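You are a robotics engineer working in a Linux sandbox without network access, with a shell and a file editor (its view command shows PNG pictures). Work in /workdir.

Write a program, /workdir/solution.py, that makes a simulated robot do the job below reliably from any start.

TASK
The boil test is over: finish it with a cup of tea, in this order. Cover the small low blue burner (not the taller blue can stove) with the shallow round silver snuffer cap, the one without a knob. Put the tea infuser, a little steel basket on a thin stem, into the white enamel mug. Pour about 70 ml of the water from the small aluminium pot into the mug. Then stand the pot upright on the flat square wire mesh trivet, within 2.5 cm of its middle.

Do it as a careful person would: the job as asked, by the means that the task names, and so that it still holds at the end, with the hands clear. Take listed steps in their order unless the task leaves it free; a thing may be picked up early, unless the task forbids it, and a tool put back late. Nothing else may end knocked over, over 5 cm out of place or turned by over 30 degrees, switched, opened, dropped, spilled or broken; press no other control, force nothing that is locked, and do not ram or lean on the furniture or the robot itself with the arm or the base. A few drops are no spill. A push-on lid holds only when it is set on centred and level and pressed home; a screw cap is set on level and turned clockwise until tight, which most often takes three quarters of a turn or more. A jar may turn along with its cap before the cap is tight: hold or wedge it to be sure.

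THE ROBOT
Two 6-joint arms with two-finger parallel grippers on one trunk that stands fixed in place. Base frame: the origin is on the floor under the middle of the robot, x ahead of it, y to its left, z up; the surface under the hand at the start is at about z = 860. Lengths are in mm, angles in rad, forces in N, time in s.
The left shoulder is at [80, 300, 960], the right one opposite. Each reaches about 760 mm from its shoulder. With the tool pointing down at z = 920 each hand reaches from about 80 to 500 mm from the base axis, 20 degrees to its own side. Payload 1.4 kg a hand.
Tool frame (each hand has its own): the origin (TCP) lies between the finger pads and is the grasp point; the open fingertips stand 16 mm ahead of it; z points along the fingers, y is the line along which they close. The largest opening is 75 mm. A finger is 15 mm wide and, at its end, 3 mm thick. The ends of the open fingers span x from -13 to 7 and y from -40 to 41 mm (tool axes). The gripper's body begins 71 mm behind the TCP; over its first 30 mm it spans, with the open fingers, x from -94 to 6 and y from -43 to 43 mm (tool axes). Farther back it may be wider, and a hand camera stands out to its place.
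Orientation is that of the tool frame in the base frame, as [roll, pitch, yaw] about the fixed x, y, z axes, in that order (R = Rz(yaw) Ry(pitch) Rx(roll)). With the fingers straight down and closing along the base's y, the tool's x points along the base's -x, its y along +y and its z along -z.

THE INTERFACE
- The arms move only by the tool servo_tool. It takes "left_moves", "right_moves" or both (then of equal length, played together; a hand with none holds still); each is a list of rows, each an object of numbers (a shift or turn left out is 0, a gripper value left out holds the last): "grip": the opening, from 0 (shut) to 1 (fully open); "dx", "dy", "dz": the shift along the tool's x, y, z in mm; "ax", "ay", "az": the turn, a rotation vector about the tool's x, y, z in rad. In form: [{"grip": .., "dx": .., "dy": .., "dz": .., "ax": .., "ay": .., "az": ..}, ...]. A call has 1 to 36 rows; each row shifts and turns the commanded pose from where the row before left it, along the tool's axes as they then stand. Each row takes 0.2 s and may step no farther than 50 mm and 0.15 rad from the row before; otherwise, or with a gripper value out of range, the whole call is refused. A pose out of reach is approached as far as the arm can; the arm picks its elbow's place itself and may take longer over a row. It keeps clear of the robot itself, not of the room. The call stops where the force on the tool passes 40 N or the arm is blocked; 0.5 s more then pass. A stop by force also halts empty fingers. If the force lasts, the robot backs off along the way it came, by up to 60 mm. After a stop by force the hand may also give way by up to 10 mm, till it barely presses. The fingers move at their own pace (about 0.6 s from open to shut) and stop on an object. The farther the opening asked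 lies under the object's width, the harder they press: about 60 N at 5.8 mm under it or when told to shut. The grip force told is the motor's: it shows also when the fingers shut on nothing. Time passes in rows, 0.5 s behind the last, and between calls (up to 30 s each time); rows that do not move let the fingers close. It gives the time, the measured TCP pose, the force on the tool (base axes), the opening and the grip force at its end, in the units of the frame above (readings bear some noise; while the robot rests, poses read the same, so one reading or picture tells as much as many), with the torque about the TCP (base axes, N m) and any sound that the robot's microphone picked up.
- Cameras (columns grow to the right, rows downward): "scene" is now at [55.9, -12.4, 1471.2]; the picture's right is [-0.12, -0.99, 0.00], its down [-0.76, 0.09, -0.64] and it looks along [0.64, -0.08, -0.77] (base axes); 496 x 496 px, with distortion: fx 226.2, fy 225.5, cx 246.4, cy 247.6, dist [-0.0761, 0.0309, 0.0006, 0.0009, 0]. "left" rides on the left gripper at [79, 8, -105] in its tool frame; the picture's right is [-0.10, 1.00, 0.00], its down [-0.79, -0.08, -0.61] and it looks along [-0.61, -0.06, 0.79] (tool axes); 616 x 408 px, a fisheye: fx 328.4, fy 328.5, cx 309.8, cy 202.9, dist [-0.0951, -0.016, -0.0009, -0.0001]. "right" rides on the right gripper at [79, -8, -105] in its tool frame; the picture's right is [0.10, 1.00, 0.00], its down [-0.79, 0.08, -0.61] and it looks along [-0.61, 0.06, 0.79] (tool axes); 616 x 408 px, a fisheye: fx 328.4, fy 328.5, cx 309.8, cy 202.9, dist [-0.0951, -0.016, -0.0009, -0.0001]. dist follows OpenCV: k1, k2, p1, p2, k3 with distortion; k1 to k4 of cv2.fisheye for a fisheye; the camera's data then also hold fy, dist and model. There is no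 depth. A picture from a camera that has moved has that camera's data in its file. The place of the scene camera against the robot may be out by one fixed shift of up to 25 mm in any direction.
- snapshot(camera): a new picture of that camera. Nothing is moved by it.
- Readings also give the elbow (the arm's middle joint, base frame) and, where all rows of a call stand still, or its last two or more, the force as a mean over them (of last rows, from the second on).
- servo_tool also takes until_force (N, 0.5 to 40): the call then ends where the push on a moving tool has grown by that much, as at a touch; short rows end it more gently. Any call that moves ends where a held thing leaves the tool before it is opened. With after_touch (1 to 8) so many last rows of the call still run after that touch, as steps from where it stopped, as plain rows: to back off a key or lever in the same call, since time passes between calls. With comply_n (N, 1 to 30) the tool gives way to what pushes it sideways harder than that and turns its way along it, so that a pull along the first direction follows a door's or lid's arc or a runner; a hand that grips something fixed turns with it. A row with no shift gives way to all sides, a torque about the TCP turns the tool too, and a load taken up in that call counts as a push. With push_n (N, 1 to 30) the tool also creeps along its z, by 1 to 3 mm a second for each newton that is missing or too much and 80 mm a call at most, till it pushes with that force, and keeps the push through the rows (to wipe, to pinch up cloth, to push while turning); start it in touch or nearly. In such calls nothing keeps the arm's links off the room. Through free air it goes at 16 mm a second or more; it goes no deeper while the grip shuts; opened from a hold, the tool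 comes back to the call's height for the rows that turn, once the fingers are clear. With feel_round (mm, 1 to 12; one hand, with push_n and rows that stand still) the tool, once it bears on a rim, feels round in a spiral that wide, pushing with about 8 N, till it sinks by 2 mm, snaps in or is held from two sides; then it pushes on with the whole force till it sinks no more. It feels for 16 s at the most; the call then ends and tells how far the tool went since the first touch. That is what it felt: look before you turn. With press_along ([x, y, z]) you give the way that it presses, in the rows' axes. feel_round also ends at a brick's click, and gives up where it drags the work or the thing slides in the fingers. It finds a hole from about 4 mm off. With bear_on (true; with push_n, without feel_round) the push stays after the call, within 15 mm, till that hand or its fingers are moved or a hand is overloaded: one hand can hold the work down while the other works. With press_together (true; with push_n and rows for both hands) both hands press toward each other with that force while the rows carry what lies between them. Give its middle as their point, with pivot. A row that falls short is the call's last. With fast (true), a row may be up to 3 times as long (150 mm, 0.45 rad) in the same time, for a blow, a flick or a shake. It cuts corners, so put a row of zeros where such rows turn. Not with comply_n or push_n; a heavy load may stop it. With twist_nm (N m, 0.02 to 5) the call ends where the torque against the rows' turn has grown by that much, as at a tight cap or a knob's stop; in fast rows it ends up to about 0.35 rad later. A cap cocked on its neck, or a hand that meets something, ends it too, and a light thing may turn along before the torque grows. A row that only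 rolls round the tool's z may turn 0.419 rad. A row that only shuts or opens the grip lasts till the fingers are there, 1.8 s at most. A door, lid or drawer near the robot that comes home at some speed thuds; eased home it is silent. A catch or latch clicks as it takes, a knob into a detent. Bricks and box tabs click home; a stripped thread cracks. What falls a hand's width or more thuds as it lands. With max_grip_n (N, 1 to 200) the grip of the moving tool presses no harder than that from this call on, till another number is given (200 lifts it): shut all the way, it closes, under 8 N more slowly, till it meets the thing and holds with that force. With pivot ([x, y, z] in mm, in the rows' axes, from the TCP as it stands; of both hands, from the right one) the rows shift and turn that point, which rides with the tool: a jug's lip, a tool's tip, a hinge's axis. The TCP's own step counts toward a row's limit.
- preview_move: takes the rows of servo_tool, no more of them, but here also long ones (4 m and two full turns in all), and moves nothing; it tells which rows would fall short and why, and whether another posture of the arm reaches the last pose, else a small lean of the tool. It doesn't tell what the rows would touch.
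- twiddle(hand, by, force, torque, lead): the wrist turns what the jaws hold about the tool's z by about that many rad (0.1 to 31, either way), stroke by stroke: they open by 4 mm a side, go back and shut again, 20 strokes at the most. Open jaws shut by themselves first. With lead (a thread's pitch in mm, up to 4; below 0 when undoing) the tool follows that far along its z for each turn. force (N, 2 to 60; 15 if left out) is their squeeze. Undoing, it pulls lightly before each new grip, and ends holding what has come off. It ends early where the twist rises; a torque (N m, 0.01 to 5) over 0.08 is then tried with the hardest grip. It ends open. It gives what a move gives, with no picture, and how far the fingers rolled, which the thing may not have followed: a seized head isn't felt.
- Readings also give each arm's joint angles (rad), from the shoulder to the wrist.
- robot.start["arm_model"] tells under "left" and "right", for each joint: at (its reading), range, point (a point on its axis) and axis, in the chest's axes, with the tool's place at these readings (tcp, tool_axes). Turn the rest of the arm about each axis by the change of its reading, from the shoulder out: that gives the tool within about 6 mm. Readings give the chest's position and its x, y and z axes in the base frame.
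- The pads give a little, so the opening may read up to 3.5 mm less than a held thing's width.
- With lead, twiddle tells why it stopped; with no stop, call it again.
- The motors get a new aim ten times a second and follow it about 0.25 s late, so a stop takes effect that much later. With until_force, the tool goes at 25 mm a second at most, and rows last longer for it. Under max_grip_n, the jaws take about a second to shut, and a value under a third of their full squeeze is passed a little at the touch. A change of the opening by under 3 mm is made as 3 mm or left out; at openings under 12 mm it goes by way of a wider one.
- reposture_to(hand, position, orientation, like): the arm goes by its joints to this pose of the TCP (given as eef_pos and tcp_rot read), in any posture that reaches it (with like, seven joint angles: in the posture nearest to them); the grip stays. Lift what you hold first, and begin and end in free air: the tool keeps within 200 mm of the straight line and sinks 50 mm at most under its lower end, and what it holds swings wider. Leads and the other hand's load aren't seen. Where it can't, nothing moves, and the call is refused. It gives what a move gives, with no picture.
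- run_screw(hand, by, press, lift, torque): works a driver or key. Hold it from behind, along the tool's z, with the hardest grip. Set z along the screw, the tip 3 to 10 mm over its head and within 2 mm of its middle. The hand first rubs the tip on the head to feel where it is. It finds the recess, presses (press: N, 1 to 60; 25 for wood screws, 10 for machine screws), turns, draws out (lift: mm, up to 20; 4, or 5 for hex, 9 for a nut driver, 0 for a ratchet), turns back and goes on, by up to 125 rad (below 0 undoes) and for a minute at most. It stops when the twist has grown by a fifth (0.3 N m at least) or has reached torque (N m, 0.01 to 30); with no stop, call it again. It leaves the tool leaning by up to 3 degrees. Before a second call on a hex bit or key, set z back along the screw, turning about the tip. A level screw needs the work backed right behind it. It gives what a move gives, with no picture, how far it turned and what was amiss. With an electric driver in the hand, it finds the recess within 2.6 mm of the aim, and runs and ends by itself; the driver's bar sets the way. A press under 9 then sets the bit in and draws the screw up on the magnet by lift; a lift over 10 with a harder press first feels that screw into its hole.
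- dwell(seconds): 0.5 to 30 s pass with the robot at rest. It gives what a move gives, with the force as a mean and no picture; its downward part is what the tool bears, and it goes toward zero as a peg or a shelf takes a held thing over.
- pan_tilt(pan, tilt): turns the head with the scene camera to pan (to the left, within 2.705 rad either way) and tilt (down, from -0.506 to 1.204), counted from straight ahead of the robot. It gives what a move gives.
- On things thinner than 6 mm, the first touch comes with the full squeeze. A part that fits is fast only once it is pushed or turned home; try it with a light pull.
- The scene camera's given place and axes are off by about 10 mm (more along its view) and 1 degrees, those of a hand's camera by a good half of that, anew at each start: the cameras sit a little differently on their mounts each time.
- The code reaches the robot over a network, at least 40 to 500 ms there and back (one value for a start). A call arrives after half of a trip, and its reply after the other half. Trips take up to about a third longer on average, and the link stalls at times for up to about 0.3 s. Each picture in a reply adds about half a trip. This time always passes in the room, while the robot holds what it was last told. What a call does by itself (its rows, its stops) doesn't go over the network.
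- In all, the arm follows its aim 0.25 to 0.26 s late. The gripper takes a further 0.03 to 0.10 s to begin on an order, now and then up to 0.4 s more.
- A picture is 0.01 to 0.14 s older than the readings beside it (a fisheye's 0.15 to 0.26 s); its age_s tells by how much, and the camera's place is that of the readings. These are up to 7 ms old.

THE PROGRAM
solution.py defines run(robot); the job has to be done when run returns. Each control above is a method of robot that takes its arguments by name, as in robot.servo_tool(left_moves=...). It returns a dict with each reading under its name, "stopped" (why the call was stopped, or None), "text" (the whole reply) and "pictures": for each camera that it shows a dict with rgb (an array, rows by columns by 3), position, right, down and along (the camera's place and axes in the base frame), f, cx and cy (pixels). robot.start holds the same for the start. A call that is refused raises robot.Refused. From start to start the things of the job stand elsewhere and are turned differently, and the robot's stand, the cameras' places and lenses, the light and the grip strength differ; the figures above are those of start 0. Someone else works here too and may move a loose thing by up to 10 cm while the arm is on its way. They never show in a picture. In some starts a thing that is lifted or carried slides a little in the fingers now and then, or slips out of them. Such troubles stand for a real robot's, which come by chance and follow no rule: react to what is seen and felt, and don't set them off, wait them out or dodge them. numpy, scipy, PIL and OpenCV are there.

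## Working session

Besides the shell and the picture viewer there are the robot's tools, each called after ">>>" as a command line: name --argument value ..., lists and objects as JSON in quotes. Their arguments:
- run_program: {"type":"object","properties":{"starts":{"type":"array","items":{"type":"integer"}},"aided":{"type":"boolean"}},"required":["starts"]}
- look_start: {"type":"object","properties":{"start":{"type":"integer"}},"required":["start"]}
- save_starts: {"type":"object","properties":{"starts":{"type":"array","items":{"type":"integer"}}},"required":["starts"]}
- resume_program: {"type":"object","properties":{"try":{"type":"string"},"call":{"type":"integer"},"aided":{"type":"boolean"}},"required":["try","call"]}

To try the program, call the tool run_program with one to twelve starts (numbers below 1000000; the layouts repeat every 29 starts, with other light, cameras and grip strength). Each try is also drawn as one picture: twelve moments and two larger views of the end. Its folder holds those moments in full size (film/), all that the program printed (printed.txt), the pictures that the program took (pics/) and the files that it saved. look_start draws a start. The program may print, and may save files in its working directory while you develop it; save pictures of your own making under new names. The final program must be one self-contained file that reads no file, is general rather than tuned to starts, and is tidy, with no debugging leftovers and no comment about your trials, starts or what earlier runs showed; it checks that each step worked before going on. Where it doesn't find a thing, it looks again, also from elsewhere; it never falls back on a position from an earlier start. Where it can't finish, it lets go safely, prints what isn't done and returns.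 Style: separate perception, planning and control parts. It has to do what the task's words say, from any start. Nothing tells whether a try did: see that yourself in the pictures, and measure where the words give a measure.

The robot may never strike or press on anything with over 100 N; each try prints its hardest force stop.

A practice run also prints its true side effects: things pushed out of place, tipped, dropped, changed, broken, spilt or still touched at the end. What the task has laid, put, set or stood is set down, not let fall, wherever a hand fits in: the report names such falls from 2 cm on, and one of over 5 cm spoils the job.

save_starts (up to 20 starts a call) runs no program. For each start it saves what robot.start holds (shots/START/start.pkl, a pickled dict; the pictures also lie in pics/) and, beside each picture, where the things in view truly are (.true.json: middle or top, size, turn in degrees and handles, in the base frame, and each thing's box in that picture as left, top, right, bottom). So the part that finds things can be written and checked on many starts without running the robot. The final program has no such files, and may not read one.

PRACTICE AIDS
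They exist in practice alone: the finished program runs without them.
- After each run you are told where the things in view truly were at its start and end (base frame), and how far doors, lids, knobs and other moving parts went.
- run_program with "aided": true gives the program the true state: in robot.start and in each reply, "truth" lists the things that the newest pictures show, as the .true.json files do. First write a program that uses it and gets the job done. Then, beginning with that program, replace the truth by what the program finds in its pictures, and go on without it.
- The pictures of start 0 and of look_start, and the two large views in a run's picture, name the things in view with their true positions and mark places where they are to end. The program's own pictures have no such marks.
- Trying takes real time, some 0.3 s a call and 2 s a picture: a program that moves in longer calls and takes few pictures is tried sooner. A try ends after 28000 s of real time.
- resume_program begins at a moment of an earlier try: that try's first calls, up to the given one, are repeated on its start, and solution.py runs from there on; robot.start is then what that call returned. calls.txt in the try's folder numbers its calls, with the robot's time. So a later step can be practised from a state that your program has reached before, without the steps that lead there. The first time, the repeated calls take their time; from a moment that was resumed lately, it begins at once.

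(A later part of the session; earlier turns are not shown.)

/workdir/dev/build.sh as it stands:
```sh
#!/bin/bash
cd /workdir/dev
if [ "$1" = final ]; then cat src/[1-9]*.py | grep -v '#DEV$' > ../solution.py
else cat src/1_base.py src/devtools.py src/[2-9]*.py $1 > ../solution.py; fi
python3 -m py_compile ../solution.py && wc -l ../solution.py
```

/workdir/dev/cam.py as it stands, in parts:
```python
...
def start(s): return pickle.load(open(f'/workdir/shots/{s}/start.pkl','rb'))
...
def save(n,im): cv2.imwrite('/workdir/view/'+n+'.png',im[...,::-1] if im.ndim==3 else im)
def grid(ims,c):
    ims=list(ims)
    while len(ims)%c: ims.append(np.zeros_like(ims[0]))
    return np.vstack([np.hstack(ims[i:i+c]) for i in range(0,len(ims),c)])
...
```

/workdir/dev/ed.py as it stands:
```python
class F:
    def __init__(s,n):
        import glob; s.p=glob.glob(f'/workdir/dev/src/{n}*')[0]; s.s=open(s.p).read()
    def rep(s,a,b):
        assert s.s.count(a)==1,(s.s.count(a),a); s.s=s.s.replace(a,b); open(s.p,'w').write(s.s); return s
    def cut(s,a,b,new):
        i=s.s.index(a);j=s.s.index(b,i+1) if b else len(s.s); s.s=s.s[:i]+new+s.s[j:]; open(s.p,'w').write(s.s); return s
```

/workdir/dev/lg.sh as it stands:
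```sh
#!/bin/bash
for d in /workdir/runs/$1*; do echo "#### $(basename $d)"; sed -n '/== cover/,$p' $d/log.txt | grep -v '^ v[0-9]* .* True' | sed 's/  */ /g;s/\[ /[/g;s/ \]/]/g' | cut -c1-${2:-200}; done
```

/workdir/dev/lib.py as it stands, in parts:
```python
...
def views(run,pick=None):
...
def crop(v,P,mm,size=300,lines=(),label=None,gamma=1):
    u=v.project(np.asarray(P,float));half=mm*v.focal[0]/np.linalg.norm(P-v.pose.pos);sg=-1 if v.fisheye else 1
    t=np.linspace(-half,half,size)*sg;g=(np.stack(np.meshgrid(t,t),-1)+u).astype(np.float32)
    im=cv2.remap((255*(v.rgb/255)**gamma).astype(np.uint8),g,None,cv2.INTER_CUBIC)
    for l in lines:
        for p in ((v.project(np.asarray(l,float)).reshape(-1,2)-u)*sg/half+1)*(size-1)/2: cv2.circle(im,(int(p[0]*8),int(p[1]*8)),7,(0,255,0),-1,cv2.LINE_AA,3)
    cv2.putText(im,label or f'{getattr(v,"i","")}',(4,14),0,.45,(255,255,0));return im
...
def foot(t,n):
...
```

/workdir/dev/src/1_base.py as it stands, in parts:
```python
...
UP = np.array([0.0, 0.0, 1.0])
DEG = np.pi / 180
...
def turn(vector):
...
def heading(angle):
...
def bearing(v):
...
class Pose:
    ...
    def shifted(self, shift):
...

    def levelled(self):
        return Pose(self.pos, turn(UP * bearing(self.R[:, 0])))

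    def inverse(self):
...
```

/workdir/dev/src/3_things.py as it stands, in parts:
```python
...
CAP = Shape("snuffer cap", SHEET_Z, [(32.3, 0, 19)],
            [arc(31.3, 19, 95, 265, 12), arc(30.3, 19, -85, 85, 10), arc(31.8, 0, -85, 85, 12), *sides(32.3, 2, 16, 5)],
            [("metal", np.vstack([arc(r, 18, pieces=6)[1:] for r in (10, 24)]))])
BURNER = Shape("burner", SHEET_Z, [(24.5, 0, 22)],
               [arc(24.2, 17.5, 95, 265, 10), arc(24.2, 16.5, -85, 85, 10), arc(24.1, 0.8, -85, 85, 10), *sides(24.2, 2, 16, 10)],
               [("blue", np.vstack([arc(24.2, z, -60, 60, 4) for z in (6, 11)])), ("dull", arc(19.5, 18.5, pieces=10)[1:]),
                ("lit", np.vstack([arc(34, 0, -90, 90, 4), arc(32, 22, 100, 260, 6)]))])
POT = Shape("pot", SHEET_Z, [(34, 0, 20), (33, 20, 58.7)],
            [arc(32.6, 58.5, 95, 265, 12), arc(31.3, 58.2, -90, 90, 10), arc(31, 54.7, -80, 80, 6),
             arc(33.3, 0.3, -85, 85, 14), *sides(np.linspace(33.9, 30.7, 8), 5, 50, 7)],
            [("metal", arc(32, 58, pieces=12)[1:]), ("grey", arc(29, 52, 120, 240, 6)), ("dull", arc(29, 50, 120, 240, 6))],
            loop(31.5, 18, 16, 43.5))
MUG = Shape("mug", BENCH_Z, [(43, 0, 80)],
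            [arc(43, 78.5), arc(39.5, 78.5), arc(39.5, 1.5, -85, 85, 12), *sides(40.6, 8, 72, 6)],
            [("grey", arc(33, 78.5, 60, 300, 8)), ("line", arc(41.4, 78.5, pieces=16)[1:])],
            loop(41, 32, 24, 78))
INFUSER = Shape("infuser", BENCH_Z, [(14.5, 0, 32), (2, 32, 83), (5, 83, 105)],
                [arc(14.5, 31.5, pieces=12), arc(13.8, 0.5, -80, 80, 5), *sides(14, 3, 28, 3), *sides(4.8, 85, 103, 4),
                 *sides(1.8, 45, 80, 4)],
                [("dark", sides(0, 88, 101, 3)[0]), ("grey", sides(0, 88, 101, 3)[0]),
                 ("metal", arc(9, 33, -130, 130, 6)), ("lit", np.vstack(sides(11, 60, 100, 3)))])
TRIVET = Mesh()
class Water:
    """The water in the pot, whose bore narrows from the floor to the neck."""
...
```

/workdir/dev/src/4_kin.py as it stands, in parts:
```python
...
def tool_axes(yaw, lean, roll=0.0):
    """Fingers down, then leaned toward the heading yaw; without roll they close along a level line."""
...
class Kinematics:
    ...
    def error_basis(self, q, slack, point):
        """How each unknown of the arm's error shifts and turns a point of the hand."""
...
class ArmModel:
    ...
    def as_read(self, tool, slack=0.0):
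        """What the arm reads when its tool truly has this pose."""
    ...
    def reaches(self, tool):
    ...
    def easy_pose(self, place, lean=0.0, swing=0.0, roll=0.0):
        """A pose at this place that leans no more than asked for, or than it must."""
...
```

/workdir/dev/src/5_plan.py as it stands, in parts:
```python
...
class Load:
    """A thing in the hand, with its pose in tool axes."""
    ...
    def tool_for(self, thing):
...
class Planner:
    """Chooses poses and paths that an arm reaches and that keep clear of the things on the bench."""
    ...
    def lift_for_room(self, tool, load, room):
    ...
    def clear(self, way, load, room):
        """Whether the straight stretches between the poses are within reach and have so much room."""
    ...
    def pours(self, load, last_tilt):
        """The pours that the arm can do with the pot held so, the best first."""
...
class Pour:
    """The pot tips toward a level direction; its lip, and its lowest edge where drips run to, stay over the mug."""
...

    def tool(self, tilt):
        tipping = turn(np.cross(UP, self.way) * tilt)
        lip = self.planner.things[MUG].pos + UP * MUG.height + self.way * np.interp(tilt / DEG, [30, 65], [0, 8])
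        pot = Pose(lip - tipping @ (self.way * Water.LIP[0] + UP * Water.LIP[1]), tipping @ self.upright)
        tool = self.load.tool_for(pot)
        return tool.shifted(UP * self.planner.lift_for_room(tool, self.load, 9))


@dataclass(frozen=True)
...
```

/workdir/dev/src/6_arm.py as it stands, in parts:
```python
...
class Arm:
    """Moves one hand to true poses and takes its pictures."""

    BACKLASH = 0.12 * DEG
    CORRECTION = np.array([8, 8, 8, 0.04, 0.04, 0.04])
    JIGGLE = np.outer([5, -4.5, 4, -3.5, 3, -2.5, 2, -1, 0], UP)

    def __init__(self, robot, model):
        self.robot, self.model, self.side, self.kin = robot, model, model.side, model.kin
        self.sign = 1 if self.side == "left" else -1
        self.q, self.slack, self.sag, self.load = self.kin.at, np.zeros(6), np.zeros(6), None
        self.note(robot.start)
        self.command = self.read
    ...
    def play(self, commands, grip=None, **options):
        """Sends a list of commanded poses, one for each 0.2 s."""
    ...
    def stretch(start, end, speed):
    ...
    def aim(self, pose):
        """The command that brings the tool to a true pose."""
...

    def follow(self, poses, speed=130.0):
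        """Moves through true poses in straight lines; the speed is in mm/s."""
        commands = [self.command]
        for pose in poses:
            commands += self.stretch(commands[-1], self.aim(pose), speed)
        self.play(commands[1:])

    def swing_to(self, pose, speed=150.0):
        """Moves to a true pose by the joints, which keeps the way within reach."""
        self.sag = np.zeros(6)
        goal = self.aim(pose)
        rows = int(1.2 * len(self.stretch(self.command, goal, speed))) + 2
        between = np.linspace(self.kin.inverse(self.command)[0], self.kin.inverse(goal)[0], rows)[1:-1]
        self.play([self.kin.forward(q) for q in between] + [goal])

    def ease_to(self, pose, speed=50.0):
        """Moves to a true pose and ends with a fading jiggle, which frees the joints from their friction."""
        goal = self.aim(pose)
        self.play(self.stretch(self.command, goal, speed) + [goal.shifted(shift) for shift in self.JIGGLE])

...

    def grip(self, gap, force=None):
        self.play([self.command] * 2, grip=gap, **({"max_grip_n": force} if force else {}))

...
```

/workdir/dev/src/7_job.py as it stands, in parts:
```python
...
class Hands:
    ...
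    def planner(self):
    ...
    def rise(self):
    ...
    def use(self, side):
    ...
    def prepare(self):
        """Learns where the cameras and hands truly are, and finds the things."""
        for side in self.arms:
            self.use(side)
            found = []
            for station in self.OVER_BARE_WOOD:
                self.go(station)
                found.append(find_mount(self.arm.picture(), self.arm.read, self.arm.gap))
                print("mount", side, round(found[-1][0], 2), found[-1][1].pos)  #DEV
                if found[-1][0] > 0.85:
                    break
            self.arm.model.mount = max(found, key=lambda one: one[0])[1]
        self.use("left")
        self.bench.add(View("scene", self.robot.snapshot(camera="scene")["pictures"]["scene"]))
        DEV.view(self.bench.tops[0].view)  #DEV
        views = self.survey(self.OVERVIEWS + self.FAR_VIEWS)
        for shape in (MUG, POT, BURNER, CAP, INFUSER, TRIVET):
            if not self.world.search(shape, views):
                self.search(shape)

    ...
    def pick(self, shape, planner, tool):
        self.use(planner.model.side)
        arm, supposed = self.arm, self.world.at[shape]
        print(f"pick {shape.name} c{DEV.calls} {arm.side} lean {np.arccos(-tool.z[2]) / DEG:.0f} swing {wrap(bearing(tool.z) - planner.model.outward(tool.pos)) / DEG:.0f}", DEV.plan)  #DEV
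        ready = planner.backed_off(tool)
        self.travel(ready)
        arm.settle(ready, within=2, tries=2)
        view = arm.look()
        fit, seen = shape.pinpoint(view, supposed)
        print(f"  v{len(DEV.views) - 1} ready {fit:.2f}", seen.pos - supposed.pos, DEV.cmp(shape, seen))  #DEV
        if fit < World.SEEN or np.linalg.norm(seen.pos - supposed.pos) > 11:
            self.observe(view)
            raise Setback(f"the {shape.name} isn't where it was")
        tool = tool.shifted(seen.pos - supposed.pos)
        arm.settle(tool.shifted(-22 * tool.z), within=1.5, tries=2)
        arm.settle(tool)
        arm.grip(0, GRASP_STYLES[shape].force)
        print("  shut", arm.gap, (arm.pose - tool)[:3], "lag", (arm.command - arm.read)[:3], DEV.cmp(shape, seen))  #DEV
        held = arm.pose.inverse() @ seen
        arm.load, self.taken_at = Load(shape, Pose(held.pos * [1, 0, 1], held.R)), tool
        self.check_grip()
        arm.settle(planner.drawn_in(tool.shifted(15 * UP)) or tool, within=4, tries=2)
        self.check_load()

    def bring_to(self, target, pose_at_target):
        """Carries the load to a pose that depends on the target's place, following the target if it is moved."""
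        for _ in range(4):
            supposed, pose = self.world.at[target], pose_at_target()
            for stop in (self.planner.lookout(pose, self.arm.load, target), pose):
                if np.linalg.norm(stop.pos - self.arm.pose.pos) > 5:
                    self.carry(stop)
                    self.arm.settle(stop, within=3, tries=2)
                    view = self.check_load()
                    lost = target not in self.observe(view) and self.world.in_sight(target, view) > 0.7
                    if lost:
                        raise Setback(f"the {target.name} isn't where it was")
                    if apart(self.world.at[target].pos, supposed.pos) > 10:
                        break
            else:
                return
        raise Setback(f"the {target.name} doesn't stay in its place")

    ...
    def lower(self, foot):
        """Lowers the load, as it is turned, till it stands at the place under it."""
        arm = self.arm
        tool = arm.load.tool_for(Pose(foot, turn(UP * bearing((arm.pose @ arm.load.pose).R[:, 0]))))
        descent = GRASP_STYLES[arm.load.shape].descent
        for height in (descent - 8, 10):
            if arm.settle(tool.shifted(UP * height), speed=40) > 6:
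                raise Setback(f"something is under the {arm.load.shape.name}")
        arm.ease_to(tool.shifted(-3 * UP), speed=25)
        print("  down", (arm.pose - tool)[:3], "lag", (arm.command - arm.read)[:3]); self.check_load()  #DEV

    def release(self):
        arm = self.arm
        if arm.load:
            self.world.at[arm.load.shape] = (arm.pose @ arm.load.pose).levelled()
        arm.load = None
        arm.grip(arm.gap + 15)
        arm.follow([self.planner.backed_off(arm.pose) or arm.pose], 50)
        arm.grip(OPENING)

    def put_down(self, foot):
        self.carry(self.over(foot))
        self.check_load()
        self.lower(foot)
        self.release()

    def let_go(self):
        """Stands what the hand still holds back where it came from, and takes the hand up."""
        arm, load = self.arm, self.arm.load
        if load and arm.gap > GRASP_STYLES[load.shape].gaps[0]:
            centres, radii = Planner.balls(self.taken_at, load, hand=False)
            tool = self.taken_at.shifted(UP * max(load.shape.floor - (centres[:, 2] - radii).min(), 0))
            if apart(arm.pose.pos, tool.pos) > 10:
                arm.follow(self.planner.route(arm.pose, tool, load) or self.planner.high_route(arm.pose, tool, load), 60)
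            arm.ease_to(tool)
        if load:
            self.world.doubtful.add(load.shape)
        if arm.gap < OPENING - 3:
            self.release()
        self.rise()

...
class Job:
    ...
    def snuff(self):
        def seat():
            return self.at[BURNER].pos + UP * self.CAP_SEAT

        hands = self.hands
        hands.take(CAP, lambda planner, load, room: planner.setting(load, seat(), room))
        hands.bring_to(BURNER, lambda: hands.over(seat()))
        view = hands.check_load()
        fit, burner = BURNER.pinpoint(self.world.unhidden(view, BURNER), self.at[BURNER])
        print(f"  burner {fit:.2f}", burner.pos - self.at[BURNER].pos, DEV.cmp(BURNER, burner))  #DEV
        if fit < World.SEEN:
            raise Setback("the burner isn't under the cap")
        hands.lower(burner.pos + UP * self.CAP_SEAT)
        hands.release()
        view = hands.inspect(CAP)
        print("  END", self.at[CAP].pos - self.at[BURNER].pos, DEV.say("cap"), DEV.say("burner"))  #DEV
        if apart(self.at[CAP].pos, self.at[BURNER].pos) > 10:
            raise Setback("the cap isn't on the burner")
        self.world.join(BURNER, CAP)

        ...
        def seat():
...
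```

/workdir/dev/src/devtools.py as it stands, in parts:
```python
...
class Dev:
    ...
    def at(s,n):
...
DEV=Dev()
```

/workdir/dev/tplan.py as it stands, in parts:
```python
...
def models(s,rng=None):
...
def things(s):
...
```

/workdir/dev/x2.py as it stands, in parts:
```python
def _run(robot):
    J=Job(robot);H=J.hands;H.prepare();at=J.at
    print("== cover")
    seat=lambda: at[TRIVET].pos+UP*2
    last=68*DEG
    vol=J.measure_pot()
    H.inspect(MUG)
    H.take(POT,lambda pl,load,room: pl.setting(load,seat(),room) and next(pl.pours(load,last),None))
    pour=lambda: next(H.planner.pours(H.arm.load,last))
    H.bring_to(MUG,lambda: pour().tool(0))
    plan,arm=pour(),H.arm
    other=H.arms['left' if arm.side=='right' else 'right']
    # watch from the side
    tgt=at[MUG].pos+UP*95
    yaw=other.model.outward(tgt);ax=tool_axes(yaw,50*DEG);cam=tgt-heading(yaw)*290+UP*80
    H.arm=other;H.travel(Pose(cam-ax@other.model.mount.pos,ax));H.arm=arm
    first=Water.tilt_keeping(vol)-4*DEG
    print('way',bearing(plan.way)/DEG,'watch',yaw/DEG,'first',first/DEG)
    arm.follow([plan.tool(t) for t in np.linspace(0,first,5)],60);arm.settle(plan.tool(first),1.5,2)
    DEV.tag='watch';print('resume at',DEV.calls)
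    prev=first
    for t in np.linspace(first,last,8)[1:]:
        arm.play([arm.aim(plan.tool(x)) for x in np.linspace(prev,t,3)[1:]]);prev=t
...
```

```bash
cd /workdir/dev; python3 - <<'E' | sed 's/  */ /g;s/\[ /[/g'
import pickle,glob,numpy as np
np.set_printoptions(precision=2,suppress=True,linewidth=200)
sg=np.array([1,1,-1,1,1,1])
for d in sorted(glob.glob('/workdir/runs/013*')):
    o=pickle.load(open(d+'/fr.pkl','rb'))
    for k in range(0,len(o),8):
        L=np.array([x[4] for x in o[k:k+8]])
        print(d[-2:],o[k][0][0],o[k][1],'f',sg*(L[2]-L[1])/2,'g',((L[2]+L[1])/2)[1:4],'fast',(sg*(L[4]-L[3])/2)[1:4],'steps',L[5,1:4],L[7,1:4])
E
```

```text
t5 l 650 f [0.19 0.62 0.02 0.12 0.41 0.41] g [-0.06 -0.31 0.19] fast [0.94 0.45 0.53] steps [-0.5 -0.63 0.29] [-1.11 0.46 -0.36]
t5 l 430 f [0.29 0.44 0.29 0.3 0.59 0.59] g [0.08 -0.42 0.27] fast [0.54 0.46 0.36] steps [-0.94 0.72 -0.65] [-0.6 0.16 -0.36]
t5 r 650 f [0.25 0.85 0.49 0.49 0.5 0.68] g [-0.04 -0.3 0.06] fast [0.53 0.07 0.18] steps [-0.93 0.21 -0.18] [-0.87 0.12 -0.02]
t5 r 430 f [0.17 0.71 0.61 0.52 0.29 0.45] g [-0.12 -0.18 0.06] fast [0.53 0.34 0.3 ] steps [-0.59 0.25 -0.29] [-0.5 -0.01 -0.07]
t6 l 650 f [0.26 1.01 0.73 0.65 0.3 0.36] g [-0.11 -0.02 -0.19] fast [0.91 0.72 0.57] steps [-1.18 0.76 -0.6 ] [-1.41 1.22 -1.01]
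t6 l 430 f [0.25 0.76 0.74 0.54 0.27 0.42] g [0.03 -0.21 0.17] fast [0.71 0.73 0.47] steps [-0.4 0.27 -0.39] [-0.59 0.53 -0.75]
t6 r 650 f [0.32 0.93 0.62 0.53 0.56 0.41] g [0.6 -1.56 1.02] fast [0.87 0.63 0.54] steps [-0.82 -0.02 -0.18] [-0.45 -0.61 0.17]
t6 r 430 f [0.3 0.76 0.9 0.72 0.42 0.32] g [0.11 -0.34 0.19] fast [0.57 0.64 0.57] steps [-0.76 0.57 -0.72] [-0.46 0.04 0.03]
t7 l 650 f [0.18 0.82 0.38 0.41 0.1 0.25] g [0.21 -0.81 0.53] fast [0.8 0.63 0.51] steps [-1.23 0.81 -0.48] [-1.29 0.99 -0.89]
t7 l 430 f [0.21 0.49 0.32 0.24 0.35 0.46] g [0.06 -0.53 0.42] fast [0.62 0.46 0.31] steps [-0.66 0.12 -0.1 ] [-0.55 -0.05 0.19]
t7 r 650 f [0.24 1.02 0.74 0.62 0.32 0.22] g [-0.08 -0.15 0.22] fast [1.19 1.08 0.87] steps [-0.69 -0. -0.15] [-0.92 0.35 -0.61]
t7 r 430 f [0.24 0.5 0.37 0.37 0.33 0.37] g [-0.09 -0.02 -0.02] fast [0.74 0.6 0.48] steps [-0.57 0.26 -0.31] [-0.23 -0.13 -0.05]
t8 l 650 f [0.21 1.25 1.16 0.9 0.31 0.54] g [-0.13 -0.13 0.06] fast [1.09 0.85 0.77] steps [-0.88 -0.11 0.08] [-1.05 0.72 -0.57]
t8 l 430 f [0.13 0.63 0.58 0.51 0.29 0.35] g [-0.24 0.06 -0.01] fast [0.74 0.73 0.69] steps [-0.62 0.25 -0.26] [-0.57 0.06 -0. ]
t8 r 650 f [0.15 1.25 1.26 1.09 0.22 0.38] g [0.21 -0.62 0.23] fast [0.65 -0.04 0.08] steps [-1.21 0.79 -0.76] [-0.78 -0.13 0.01]
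t8 r 430 f [0.2 0.78 0.62 0.4 0.42 0.43] g [-0.07 -0.06 -0.06] fast [0.57 0.41 0.4 ] steps [-0.5 0.05 -0.17] [-0.76 0.44 -0.48]
```

```bash
cd /workdir/dev; ls ../runs/013_start8/film | head -20; python3 - <<'E'
from cam import *
s=start(8);print({k:s[k] for k in('left_eef_pos','right_eef_pos')})
import glob
fs=sorted(glob.glob('/workdir/runs/013_start8/film/*'))
ims=[cv2.imread(f)[...,::-1] for f in fs[:12]];print(ims[0].shape)
save('a',grid([cv2.resize(i,(380,int(380*i.shape[0]/i.shape[1]))) for i in ims],4))
E
```

```text
00_0s.png
01_5s.png
02_20s.png
03_26s.png
04_32s.png
05_38s.png
06_50s.png
07_58s.png
08_64s.png
09_71s.png
10_83s.png
11_85s.png
{'left_eef_pos': [396.8, 298.3, 888.0], 'right_eef_pos': [497.2, -297.6, 887.2]}
(400, 640, 3)
```

View /workdir/view/a.png

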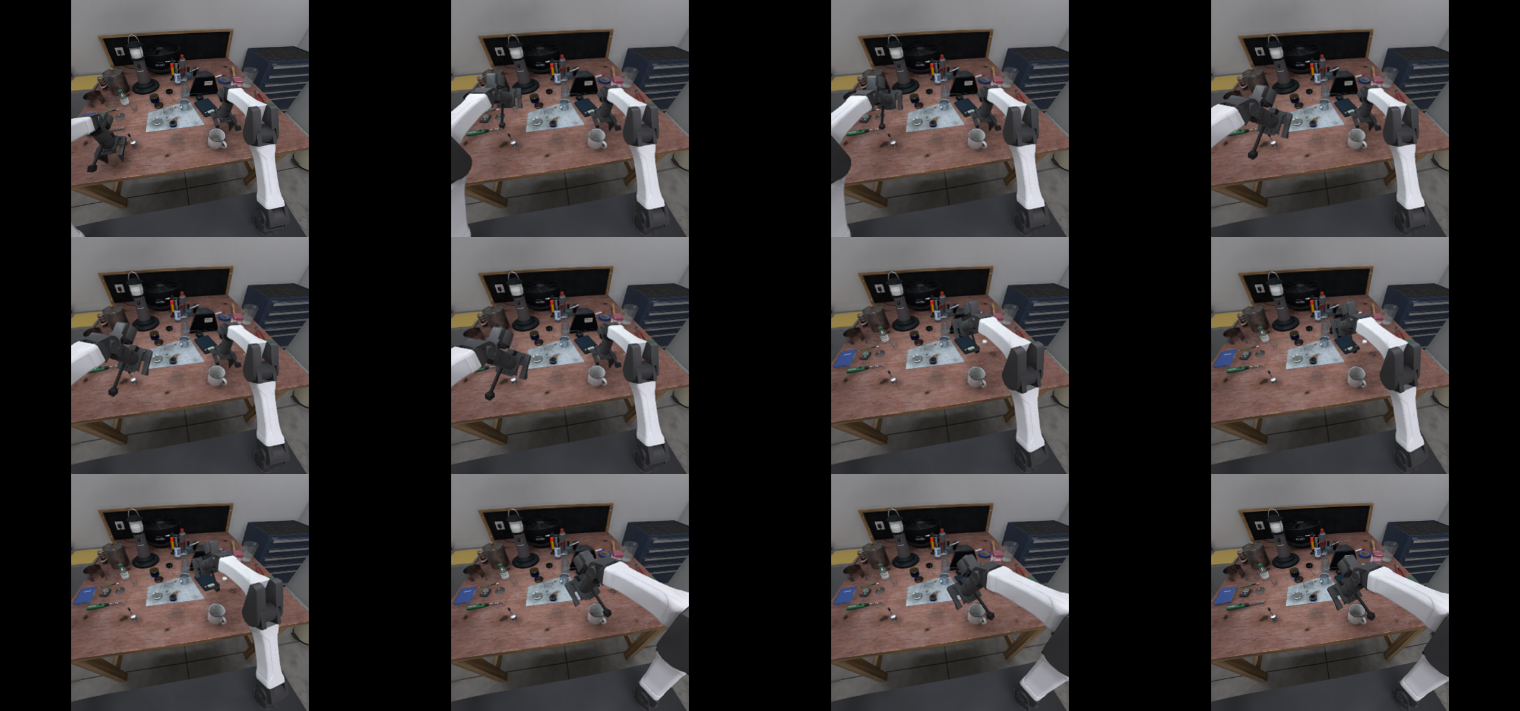

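```bash
cd /workdir/dev; python3 - <<'E'
from ed import F
f=F(6)
f.cut('''    CORRECTION = ''','''    def __init__''','''    MM_WORTH = np.array([1, 1, 1, 80, 80, 80])
    JIGGLE = np.outer([4.5, -4, 3, -2, 1, 0], UP)

''')
f.cut('''    def follow(''','''    def swing_to''','''    def follow(self, poses, speed=130.0):
        """Moves through true poses in straight lines; the speed is in mm/s."""
        self.sag[2] = max(self.sag[2], 0)
        commands = [self.command]
        for pose in poses:
            commands += self.stretch(commands[-1], self.aim(pose), speed)
        self.play(commands[1:])

''')
f.cut('''    def ease_to(''','''    def grip(''','''    def correction(self, pose):
        """The part of the way to a pose that small turns of the joints can make up."""
        J = self.kin.error_basis(self.q, 0, self.read.pos)[:, :6] * self.MM_WORTH[:, None]
        turns = np.linalg.solve(J.T @ J + 45 ** 2 * np.eye(6), J.T @ ((pose - self.pose) * self.MM_WORTH))
        return J @ turns / self.MM_WORTH

    def settle(self, pose, within=1.5, tries=6, speed=50.0):
        """Eases to a true pose and works off the joints' sag there; gives the distance that is left.

        Each move ends with a fading jiggle, which keeps the joints from sticking.
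        """
        for tried in range(tries):
            if tried:
                self.sag = np.clip(self.sag + self.correction(pose), -20 / self.MM_WORTH, 20 / self.MM_WORTH)
            goal = self.aim(pose)
            self.play(self.stretch(self.command, goal, speed) + [goal.shifted(shift) for shift in self.JIGGLE])
            DEV.offs.append((pose - self.pose)[:3].round(1))  #DEV
            if np.linalg.norm(self.correction(pose) * self.MM_WORTH) < within:
                break
        print("   settle", *[o[2] for o in DEV.offs[:-1]], DEV.offs[-1], round(np.linalg.norm((pose - self.pose)[3:]) / DEG, 1), "sag", self.sag[2].round(1)); DEV.offs.clear()  #DEV
        return np.linalg.norm(pose.pos - self.pose.pos)

''')
f=F(7)
f.rep('''        for side in self.arms:
            self.use(side)
            found = []
''','''        for side in self.arms:
            self.use(side)
            self.arm.follow([self.arm.model.easy_pose(self.arm.pose.pos + UP * rise) for rise in range(20, 130, 20)], 80)
            found = []
''')
f.rep('''        arm.settle(ready, within=2, tries=2)''','''        arm.settle(ready, within=3)''')
f.rep('''        arm.settle(tool.shifted(-22 * tool.z), within=1.5, tries=2)''','''        arm.settle(tool.shifted(-22 * tool.z), within=2)''')
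f.rep('''or tool, within=4, tries=2)''','''or tool, within=4)''')
f.rep('''self.arm.settle(stop, within=3, tries=2)''','''self.arm.settle(stop, within=3)''')
f.rep('''        arm.ease_to(tool.shifted(-3 * UP), speed=25)''','''        arm.settle(tool.shifted(-2 * UP), within=2, tries=2, speed=25)''')
f.rep('''            arm.ease_to(tool)''','''            arm.settle(tool, within=2, tries=3)''')
f.rep('''        if arm.load:
            self.world.at[arm.load.shape] = (arm.pose @ arm.load.pose).levelled()
        arm.load = None
''','''        if arm.load:
            self.world.at[arm.load.shape] = (arm.pose @ arm.load.pose).levelled(floor)
        arm.load = None
        arm.follow([arm.pose])
''')
f.rep('def release(self):','def release(self, floor):')
f.rep('''        self.lower(foot)
        self.release()''','''        self.lower(foot)
        self.release(foot[2])''')
f.rep('''            self.release()
        self.rise()''','''            self.release(load and load.shape.floor)
        self.rise()''')
f.s=f.s.replace('hands.release()','hands.release(seat()[2])');open(f.p,'w').write(f.s)
F(1).rep('''    def levelled(self):
        return Pose(self.pos, turn''','''    def levelled(self, height):
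        return Pose(np.r_[self.pos[:2], height], turn''')
E
python3 - <<'E'
s=open('/workdir/dev/x2.py').read()
s=s.replace("pour=lambda: next(H.planner.pours(H.arm.load,last))","pour=lambda: next(p for p in H.planner.pours(H.arm.load,last) if 5<bearing(p.way)/DEG<50)")
s=s.replace("last=68*DEG","last=76*DEG").replace("tgt=at[MUG].pos+UP*95","tgt=at[MUG].pos+UP*110").replace("tool_axes(yaw,50*DEG)","tool_axes(yaw,54*DEG)").replace("heading(yaw)*290","heading(yaw)*260")
s=s.replace("def _run(robot):","""def tool(self, tilt):
    tipping = turn(np.cross(UP, self.way) * tilt)
    lip = self.planner.things[MUG].pos + UP * MUG.height + self.way * np.interp(tilt / DEG, [30, 65], [10, 20])
    pot = Pose(lip - tipping @ (self.way * Water.LIP[0] + UP * Water.LIP[1]), tipping @ self.upright)
    tool = self.load.tool_for(pot)
    return tool.shifted(UP * self.planner.lift_for_room(tool, self.load, 9))
Pour.tool=tool
def _run(robot):""")
open('/workdir/dev/x2.py','w').write(s)
E
./build.sh x2.py
```

```text
1773 ../solution.py
```

>>> run_program --starts '[5]' --aided true

```text
start 5: the program ran to its end; ended at 182 s after 87 calls; force stops 0; side effects: pot is still touched; picture: runs/014_start5/film.png
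truly, at the start (base frame, mm): silver snuffer cap middle [625.0, 105.0, 871.0], turned 62.0 degrees; small blue burner middle [646.0, 13.0, 873.0], turned -89.0 degrees; steel tea infuser middle [358.0, 122.0, 912.0], turned 79.0 degrees; enamel mug middle [383.0, -279.0, 900.0], turned -166.0 degrees; aluminium pot middle [667.0, -93.0, 891.0], turned 49.0 degrees; mesh trivet top top [495.0, -20.0, 862.0], turned -90.0 degrees; scale power button middle [669.0, -232.0, 876.0], slid to -0.0 (shut 0.0, open 2.0); scale tare button middle [693.0, -315.0, 876.0], slid to -0.0 (shut 0.0, open 2.0); black digital scale middle [736.0, -257.0, 869.0], turned -74.0 degrees; white bottle cap middle [740.0, -395.0, 867.0], turned -90.0 degrees; green long lighter middle [619.0, 413.0, 870.0], turned -86.0 degrees; square mesh trivet middle [495.0, -20.0, 861.0], turned -90.0 degrees; teaspoon middle [605.0, -550.0, 867.0], turned -87.0 degrees; aluminium heat sheet middle [694.0, -20.0, 861.0], turned -90.0 degrees; stopwatch start button middle [717.0, 442.0, 878.0], slid to -0.0 (shut 0.0, open 2.0); aluminium pot lid middle [745.0, 355.0, 870.0], turned -90.0 degrees
truly, at the end (base frame, mm): silver snuffer cap middle [625.0, 105.0, 871.0], turned 62.0 degrees; small blue burner middle [646.0, 13.0, 873.0], turned -89.0 degrees; steel tea infuser middle [358.0, 122.0, 912.0], turned 79.0 degrees; enamel mug middle [383.0, -279.0, 900.0], turned -166.0 degrees; aluminium pot middle [666.0, -94.0, 906.0], turned 49.0 degrees; mesh trivet top top [495.0, -20.0, 862.0], turned -90.0 degrees; aluminium heat sheet middle [694.0, -20.0, 861.0], turned -90.0 degrees; scale power button middle [669.0, -232.0, 876.0], slid to -0.0 (shut 0.0, open 2.0); small mesh pot stand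 middle [739.0, 18.0, 880.0], turned -62.0 degrees; black digital scale middle [736.0, -257.0, 869.0], turned -74.0 degrees; clear water bottle middle [852.0, -121.0, 958.0], turned -90.0 degrees; square mesh trivet middle [495.0, -20.0, 861.0], turned -90.0 degrees; braided probe lead middle [863.0, -138.0, 937.0]; thermometer probe middle [856.0, -128.0, 981.0], turned -90.0 degrees; dark weighing dish middle [853.0, -231.0, 875.0], turned -90.0 degrees; brass grommet middle [884.0, -173.0, 864.0], turned -90.0 degrees
truly, parts that move: scale power button slides from 0 (shut) to 2 (open) mm: -0 at the start, -0 to -0 on the way, -0 at the end; scale tare button slides from 0 (shut) to 2 (open) mm: -0 at the start, -0 to -0 on the way, -0 at the end; stopwatch start button slides from 0 (shut) to 2 (open) mm: -0 at the start, -0 to -0 on the way, -0 at the end; thermometer power button slides from 0 (shut) to 2 (open) mm: -0 at the start, -0 to -0 on the way, -0 at the end; lighter trigger slides from 0 (shut) to 3 (open) mm: -0 at the start, -0 to -0 on the way, -0 at the end; stopwatch reset button slides from 0 (shut) to 2 (open) mm: -0 at the start, -0 to -0 on the way, -0 at the end
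CRASH bda: pour().tool(0))
    ~~~~~~~~~~^^^^^^^^^^^^^^^^^^^^^^^^^^^^
  File "solution.py", line 1522, in bring_to
    supposed, pose = self.world.at[target], pose_at_target()
                                            ~~~~~~~~~~~~~~^^
  File "solution.py", line 1753, in <lambda>
    H.bring_to(MUG,lambda: pour().tool(0))
                           ~~~~^^
  File "solution.py", line 1752, in <lambda>
    pour=lambda: next(p for p in H.planner.pours(H.arm.load,last) if 5<bearing(p.way)/DEG<50)
                 ~~~~^^^^^^^^^^^^^^^^^^^^^^^^^^^^^^^^^^^^^^^^^^^^^^^^^^^^^^^^^^^^^^^^^^^^^^^^
StopIteration
```

```bash
cd /workdir/dev; ./lg.sh 014 170 | grep -v '|'; cat > t4.py <<'E'
from lib import *
V=views(sys.argv[1]+'*',lambda i,d:d['tag']=='watch' and not d['load'])
m=np.array([405,-288,945.])
save('a',grid([crop(v,m,100,380,label=f'{v.i} {v.t}') for v in V[:8]],4))
E
python3 t4.py 014
```

```text
#### 014_start5
== cover
 water [[0.74, 95.47], [0.08, 133.5], [0.7, 95.47]] handle 159.0 177.0 pot [667.0, -93.0, 891.0] yaw 49.0 tilt 0 z [862.0, 920.0]
pick pot c66 right lean 46 swing 0 (24, 0)
 settle 9.2 [-0.7 -1.1 -1.1] 0.1 sag 9.1
 v16 ready 0.63 [-0.22 0.32 0.72] vs truth [9.5 -21.4 0.6] tilt 0.0/0
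 settle -13.3 [0. 0.9 -1.8] 0.4 sag -4.1
 settle -2.3 3.6 -2.1 2.6 [-0.2 -0.2 -0.7] 0.1 sag -2.3
 shut 62.6 [0.67 0.39 0.24] lag [-0.16 1.05 -2.68] vs truth [9.5 -21.4 0.6] tilt 0.0/0
 settle 6.7 5.4 4.8 [-0.2 -0.2 -0.8] 0.1 sag 14.6
 v17 load 0.46 gap 62.3 [-0.7 0.4 2.2 -0. -0.7] vs truth [11.4 -19.5 0.2] tilt 0.6/0
Traceback (most recent call last):
 File "solution.py", line 151, in run
 try: main(s.wrap(robot))
 ~~~~^^^^^^^^^^^^^^^
 File "solution.py", line 1753, in _run
 H.bring_to(MUG,lambda: pour().tool(0))
 ~~~~~~~~~~^^^^^^^^^^^^^^^^^^^^^^^^^^^^
 File "solution.py", line 1522, in bring_to
 supposed, pose = self.world.at[target], pose_at_target()
 ~~~~~~~~~~~~~~^^
 File "solution.py", line 1753, in <lambda>
 H.bring_to(MUG,lambda: pour().tool(0))
 ~~~~^^
 File "solution.py", line 1752, in <lambda>
 pour=lambda: next(p for p in H.planner.pours(H.arm.load,last) if 5<bearing(p.way)/DEG<50)
 ~~~~^^^^^^^^^^^^^^^^^^^^^^^^^^^^^^^^^^^^^^^^^^^^^^^^^^^^^^^^^^^^^^^^^^^^^^^^
StopIterationTraceback (most recent call last):
  File "/workdir/dev/t4.py", line 4, in <module>
    save('a',grid([crop(v,m,100,380,label=f'{v.i} {v.t}') for v in V[:8]],4))
             ~~~~^^^^^^^^^^^^^^^^^^^^^^^^^^^^^^^^^^^^^^^^^^^^^^^^^^^^^^^^^^^
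  File "/workdir/dev/cam.py", line 31, in grid
    return np.vstack([np.hstack(ims[i:i+c]) for i in range(0,len(ims),c)])
           ~~~~~~~~~^^^^^^^^^^^^^^^^^^^^^^^^^^^^^^^^^^^^^^^^^^^^^^^^^^^^^^
    return _nx.concatenate(arrs, 0, dtype=dtype, casting=casting)
           ~~~~~~~~~~~~~~~^^^^^^^^^^^^^^^^^^^^^^^^^^^^^^^^^^^^^^^
ValueError: need at least one array to concatenate
```

View /workdir/view/a.png

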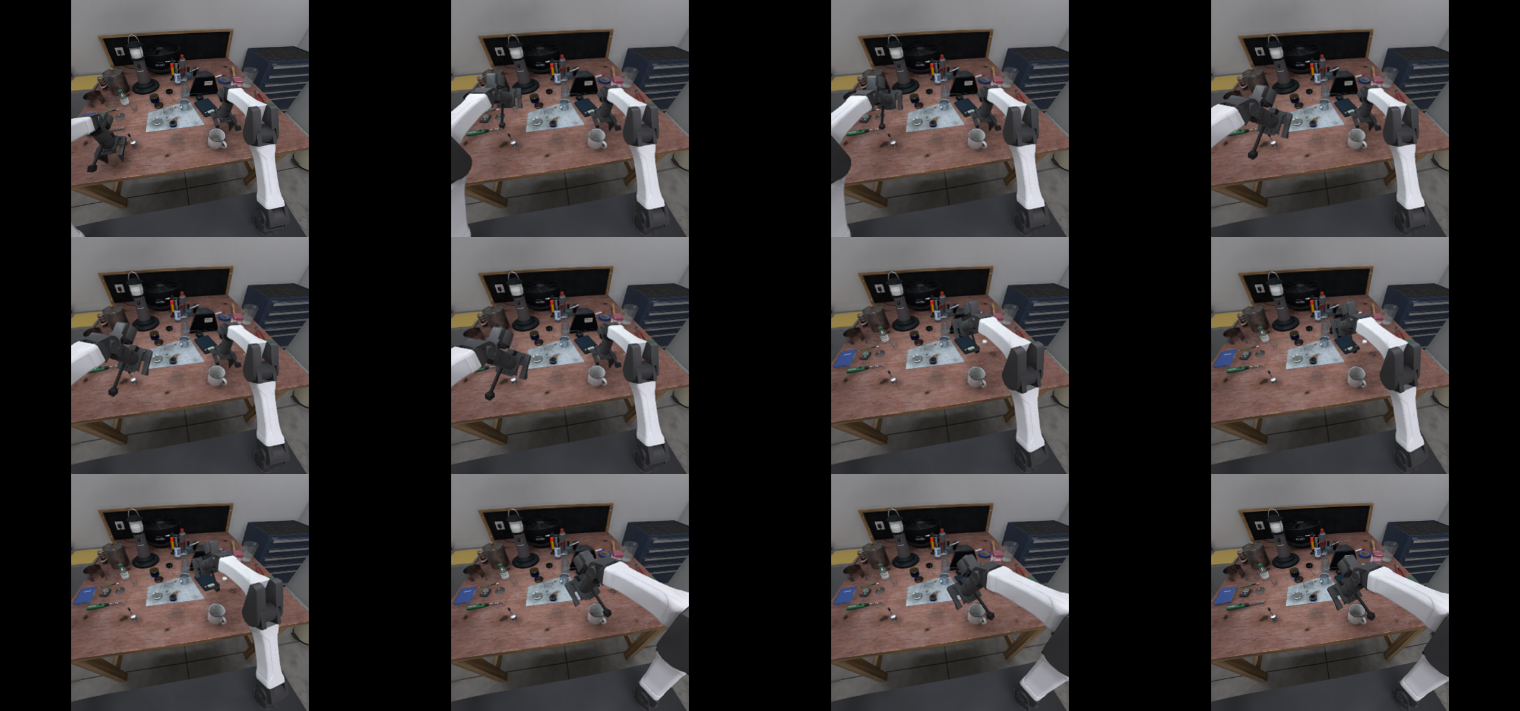

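```bash
cd /workdir/dev; python3 - <<'E'
from ed import F
f=F(6)
f.rep('''        for tried in range(tries):
''','''        unsagged = self.model.as_read(pose, self.slack)
        for tried in range(tries):
''')
f.rep('''            goal = self.aim(pose)
            self.play(self.stretch(self.command, goal, speed) + [''','''            goal = unsagged + self.sag
            self.play(self.stretch(self.command, goal, speed) + [''')
F(7).rep('''        for shape in (MUG, POT, BURNER, CAP, INFUSER, TRIVET):
''','''        for side in self.arms: print("belief", side, (self.bench.belief[side][0][:19] / DEG).round(2))  #DEV
        for shape in (MUG, POT, BURNER, CAP, INFUSER, TRIVET):
''')
E
cat tplan.py; cat > t6.py <<'E'
import re
exec(re.split(r'\nif __name__|\nfor s in',open('tplan.py').read())[0])
M=models(5);T=things(5);m=M['right'] if isinstance(M,dict) else M[1]
print(m.kin.range)
P=Planner(m,T,[POT])
for lean in(46,60):
  ax=tool_axes(0,lean*DEG);load=Load(POT,Pose(UP*43-ax@[-1,0,3],ax).inverse())
  print('lean',lean)
  for aside in range(-88,89,22):
    o=[]
    for swing in range(-60,61,20):
        p=Pour(P,load,turn(UP*swing*DEG),heading((swing+aside)*DEG));t=0
        while t<110 and m.reaches(p.tool(t*DEG)):t+=3
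        q,sp=m.kin.inverse(p.tool(t*DEG));lim=np.minimum(q-m.kin.range[:,0],m.kin.range[:,1]-q).argmin() if sp>5 else 'r'
        o.append(f'{t:3d}/{lim}')
    print(aside,*o)
E
python3 t6.py
```

```text
from lib import *
def models(s,rng=None):
    st=start(s);bench=BenchMap(dict(left=Kinematics.ERROR_SPREADS,right=Kinematics.ERROR_SPREADS))
    M=[ArmModel(a,Kinematics(st['arm_model'][a],np.array(st['chest position'])),bench) for a in('left','right')]
    for m,y in zip(M,(8,-8)):
        m.mount=Pose(np.array([79.,y,-105]),np.eye(3))
        if rng: bench.belief[m.side]=(rng.normal(size=22)*Kinematics.ERROR_SPREADS*np.r_[[.5,.5,.5,1,1,1],[.3]*16],None)
    return M
def things(s):
    T=truth(s);return {S:Pose(foot(T[Dev.N[n]],n),turn(UP*DEG*(T[Dev.N[n]]['yaw']+120*(n=='pot')))) for n,S in SH.items()}
def desc(r):
    if not r:return 'NONE'
    p,t=r;return f"{p.model.side[0]} l{np.arccos(-t.z[2])/DEG:.0f} s{wrap(bearing(t.z)-p.model.outward(t.pos))/DEG:.0f} {DEV.plan}"
if __name__=='__main__':
  print(models(0)[0].kin.range.T,models(0)[0].kin.wrist)
  for s in range(29):
    M=models(s);W=things(s);out=[];t0=time.time()
    P=lambda:[Planner(m,W) for m in M]
    out.append(desc(choose_grasp(P(),CAP,lambda p,l,r:p.ignoring(CAP,BURNER).setting(l,W[BURNER].pos+4*UP,r))));W[CAP]=W[BURNER].shifted(4*UP);t1=time.time()
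    out.append(desc(choose_grasp(P(),INFUSER,lambda p,l,r:p.ignoring(INFUSER,MUG).setting(l,W[MUG].pos+4*UP,r))));W[INFUSER]=W[MUG].shifted(4*UP);t2=time.time()
    out.append(desc(choose_grasp(P(),POT,lambda p,l,r:p.setting(l,W[TRIVET].pos+2*UP,r) and next(p.pours(l,72*DEG),None))))
    print(s,' | '.join(out),np.diff([t0,t1,t2,time.time()]).round(1))
[[-2.58  3.02]
 [-1.54  2.06]
 [ 0.03  3.05]
 [-1.54  1.54]
 [ 0.03  3.11]
 [-2.06  2.06]]
lean 46
-88  93/2  99/2  99/3  96/3  87/4  60/3  33/3
-66 108/5 111/5 111/5 102/3  72/3  48/3  27/3
-44 111/5 111/4  99/3  72/3  54/3  42/3  30/3
-22 111/3  81/3  63/3  54/3  48/3  42/3  33/3
0  51/3  51/3  48/3  48/3  48/3  51/3  51/3
22  30/3  39/3  45/3  51/3  60/3  72/3  96/3
44  21/3  36/3  48/3  63/3  87/3 111/3 111/4
66  21/3  39/3  60/3  90/3 111/4 111/5 108/5
88  21/3  48/3  78/3  96/3  99/3  99/3  93/2
lean 60
-88 102/3  90/2 102/3 102/3  99/3  81/3  39/3
-66 108/5 111/5 111/5 111/4  96/3  66/3  36/3
-44 111/5 111/4 111/3  93/3  72/3  54/3  36/3
-22 111/3  99/3  81/3  69/3  63/3  54/3  45/3
0  66/3  63/3  63/3  63/3  63/3  63/3  63/3
22  36/3  51/3  60/3  66/3  75/3  90/3 111/3
44  27/3  48/3  66/3  84/3 108/3 111/4 111/4
66  24/3  54/3  81/3 111/3 111/4 111/5 111/5
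88  24/3  63/3  96/3 102/3 102/3  96/2  96/2
```

```bash
cd /workdir/dev; sed -i 's/5<bearing(p.way)\/DEG<50/5<bearing(p.way)\/DEG<70/' x2.py; ./build.sh x2.py
```

```text
1775 ../solution.py
```

>>> run_program --starts '[5]' --aided true

```text
start 5: the program ran to its end; ended at 288 s after 141 calls; force stops 0; side effects: pot is still touched; picture: runs/015_start5/film.png
truly, at the start (base frame, mm): silver snuffer cap middle [625.0, 105.0, 871.0], turned 62.0 degrees; small blue burner middle [646.0, 13.0, 873.0], turned -89.0 degrees; steel tea infuser middle [358.0, 122.0, 912.0], turned 79.0 degrees; enamel mug middle [383.0, -279.0, 900.0], turned -166.0 degrees; aluminium pot middle [667.0, -93.0, 891.0], turned 49.0 degrees; mesh trivet top top [495.0, -20.0, 862.0], turned -90.0 degrees; scale power button middle [669.0, -232.0, 876.0], slid to -0.0 (shut 0.0, open 2.0); scale tare button middle [693.0, -315.0, 876.0], slid to -0.0 (shut 0.0, open 2.0); black digital scale middle [736.0, -257.0, 869.0], turned -74.0 degrees; white bottle cap middle [740.0, -395.0, 867.0], turned -90.0 degrees; green long lighter middle [619.0, 413.0, 870.0], turned -86.0 degrees; square mesh trivet middle [495.0, -20.0, 861.0], turned -90.0 degrees; teaspoon middle [605.0, -550.0, 867.0], turned -87.0 degrees; aluminium heat sheet middle [694.0, -20.0, 861.0], turned -90.0 degrees; stopwatch start button middle [717.0, 442.0, 878.0], slid to -0.0 (shut 0.0, open 2.0); aluminium pot lid middle [745.0, 355.0, 870.0], turned -90.0 degrees
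truly, at the end (base frame, mm): silver snuffer cap middle [625.0, 105.0, 871.0], turned 62.0 degrees; small blue burner middle [646.0, 13.0, 873.0], turned -89.0 degrees; steel tea infuser middle [358.0, 122.0, 912.0], turned 79.0 degrees; enamel mug middle [383.0, -279.0, 900.0], turned -166.0 degrees; aluminium pot middle [491.0, -16.0, 993.0], turned 63.0 degrees; mesh trivet top top [495.0, -20.0, 862.0], turned -90.0 degrees; square mesh trivet middle [495.0, -20.0, 861.0], turned -90.0 degrees; aluminium heat sheet middle [694.0, -20.0, 861.0], turned -90.0 degrees; small mesh pot stand middle [739.0, 18.0, 880.0], turned -62.0 degrees; scale power button middle [669.0, -232.0, 876.0], slid to -0.0 (shut 0.0, open 2.0); flat brown burner middle [815.0, 85.0, 867.0], turned -30.0 degrees; black digital scale middle [736.0, -257.0, 869.0], turned -74.0 degrees; clear water bottle middle [852.0, -121.0, 958.0], turned -90.0 degrees; thermometer probe middle [856.0, -128.0, 981.0], turned -90.0 degrees; scale tare button middle [693.0, -315.0, 876.0], slid to -0.0 (shut 0.0, open 2.0); lighter trigger middle [617.0, 440.0, 881.0], slid to -0.0 (shut 0.0, open 3.0)
truly, parts that move: scale power button slides from 0 (shut) to 2 (open) mm: -0 at the start, -0 to -0 on the way, -0 at the end; scale tare button slides from 0 (shut) to 2 (open) mm: -0 at the start, -0 to -0 on the way, -0 at the end; stopwatch start button slides from 0 (shut) to 2 (open) mm: -0 at the start, -0 to -0 on the way, -0 at the end; thermometer power button slides from 0 (shut) to 2 (open) mm: -0 at the start, -0 to -0 on the way, -0 at the end; lighter trigger slides from 0 (shut) to 3 (open) mm: -0 at the start, -0 to -0 on the way, -0 at the end; stopwatch reset button slides from 0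 (shut) to 2 (open) mm: -0 at the start, -0 to -0 on the way, -0 at the end
CRASH Traceback (most recent call last):
  File "solution.py", line 151, in run
    try: main(s.wrap(robot))
         ~~~~^^^^^^^^^^^^^^^
  File "solution.py", line 1775, in _run
    H.put_down(seat());J.measure_pot();H.inspect(MUG)
    ~~~~~~~~~~^^^^^^^^
  File "solution.py", line 1572, in put_down
    self.lower(foot)
    ~~~~~~~~~~^^^^^^
  File "solution.py", line 1555, in lower
    raise Setback(f"something is under the {arm.load.shape.name}")
<run_path>.Setback: something is under the pot
```

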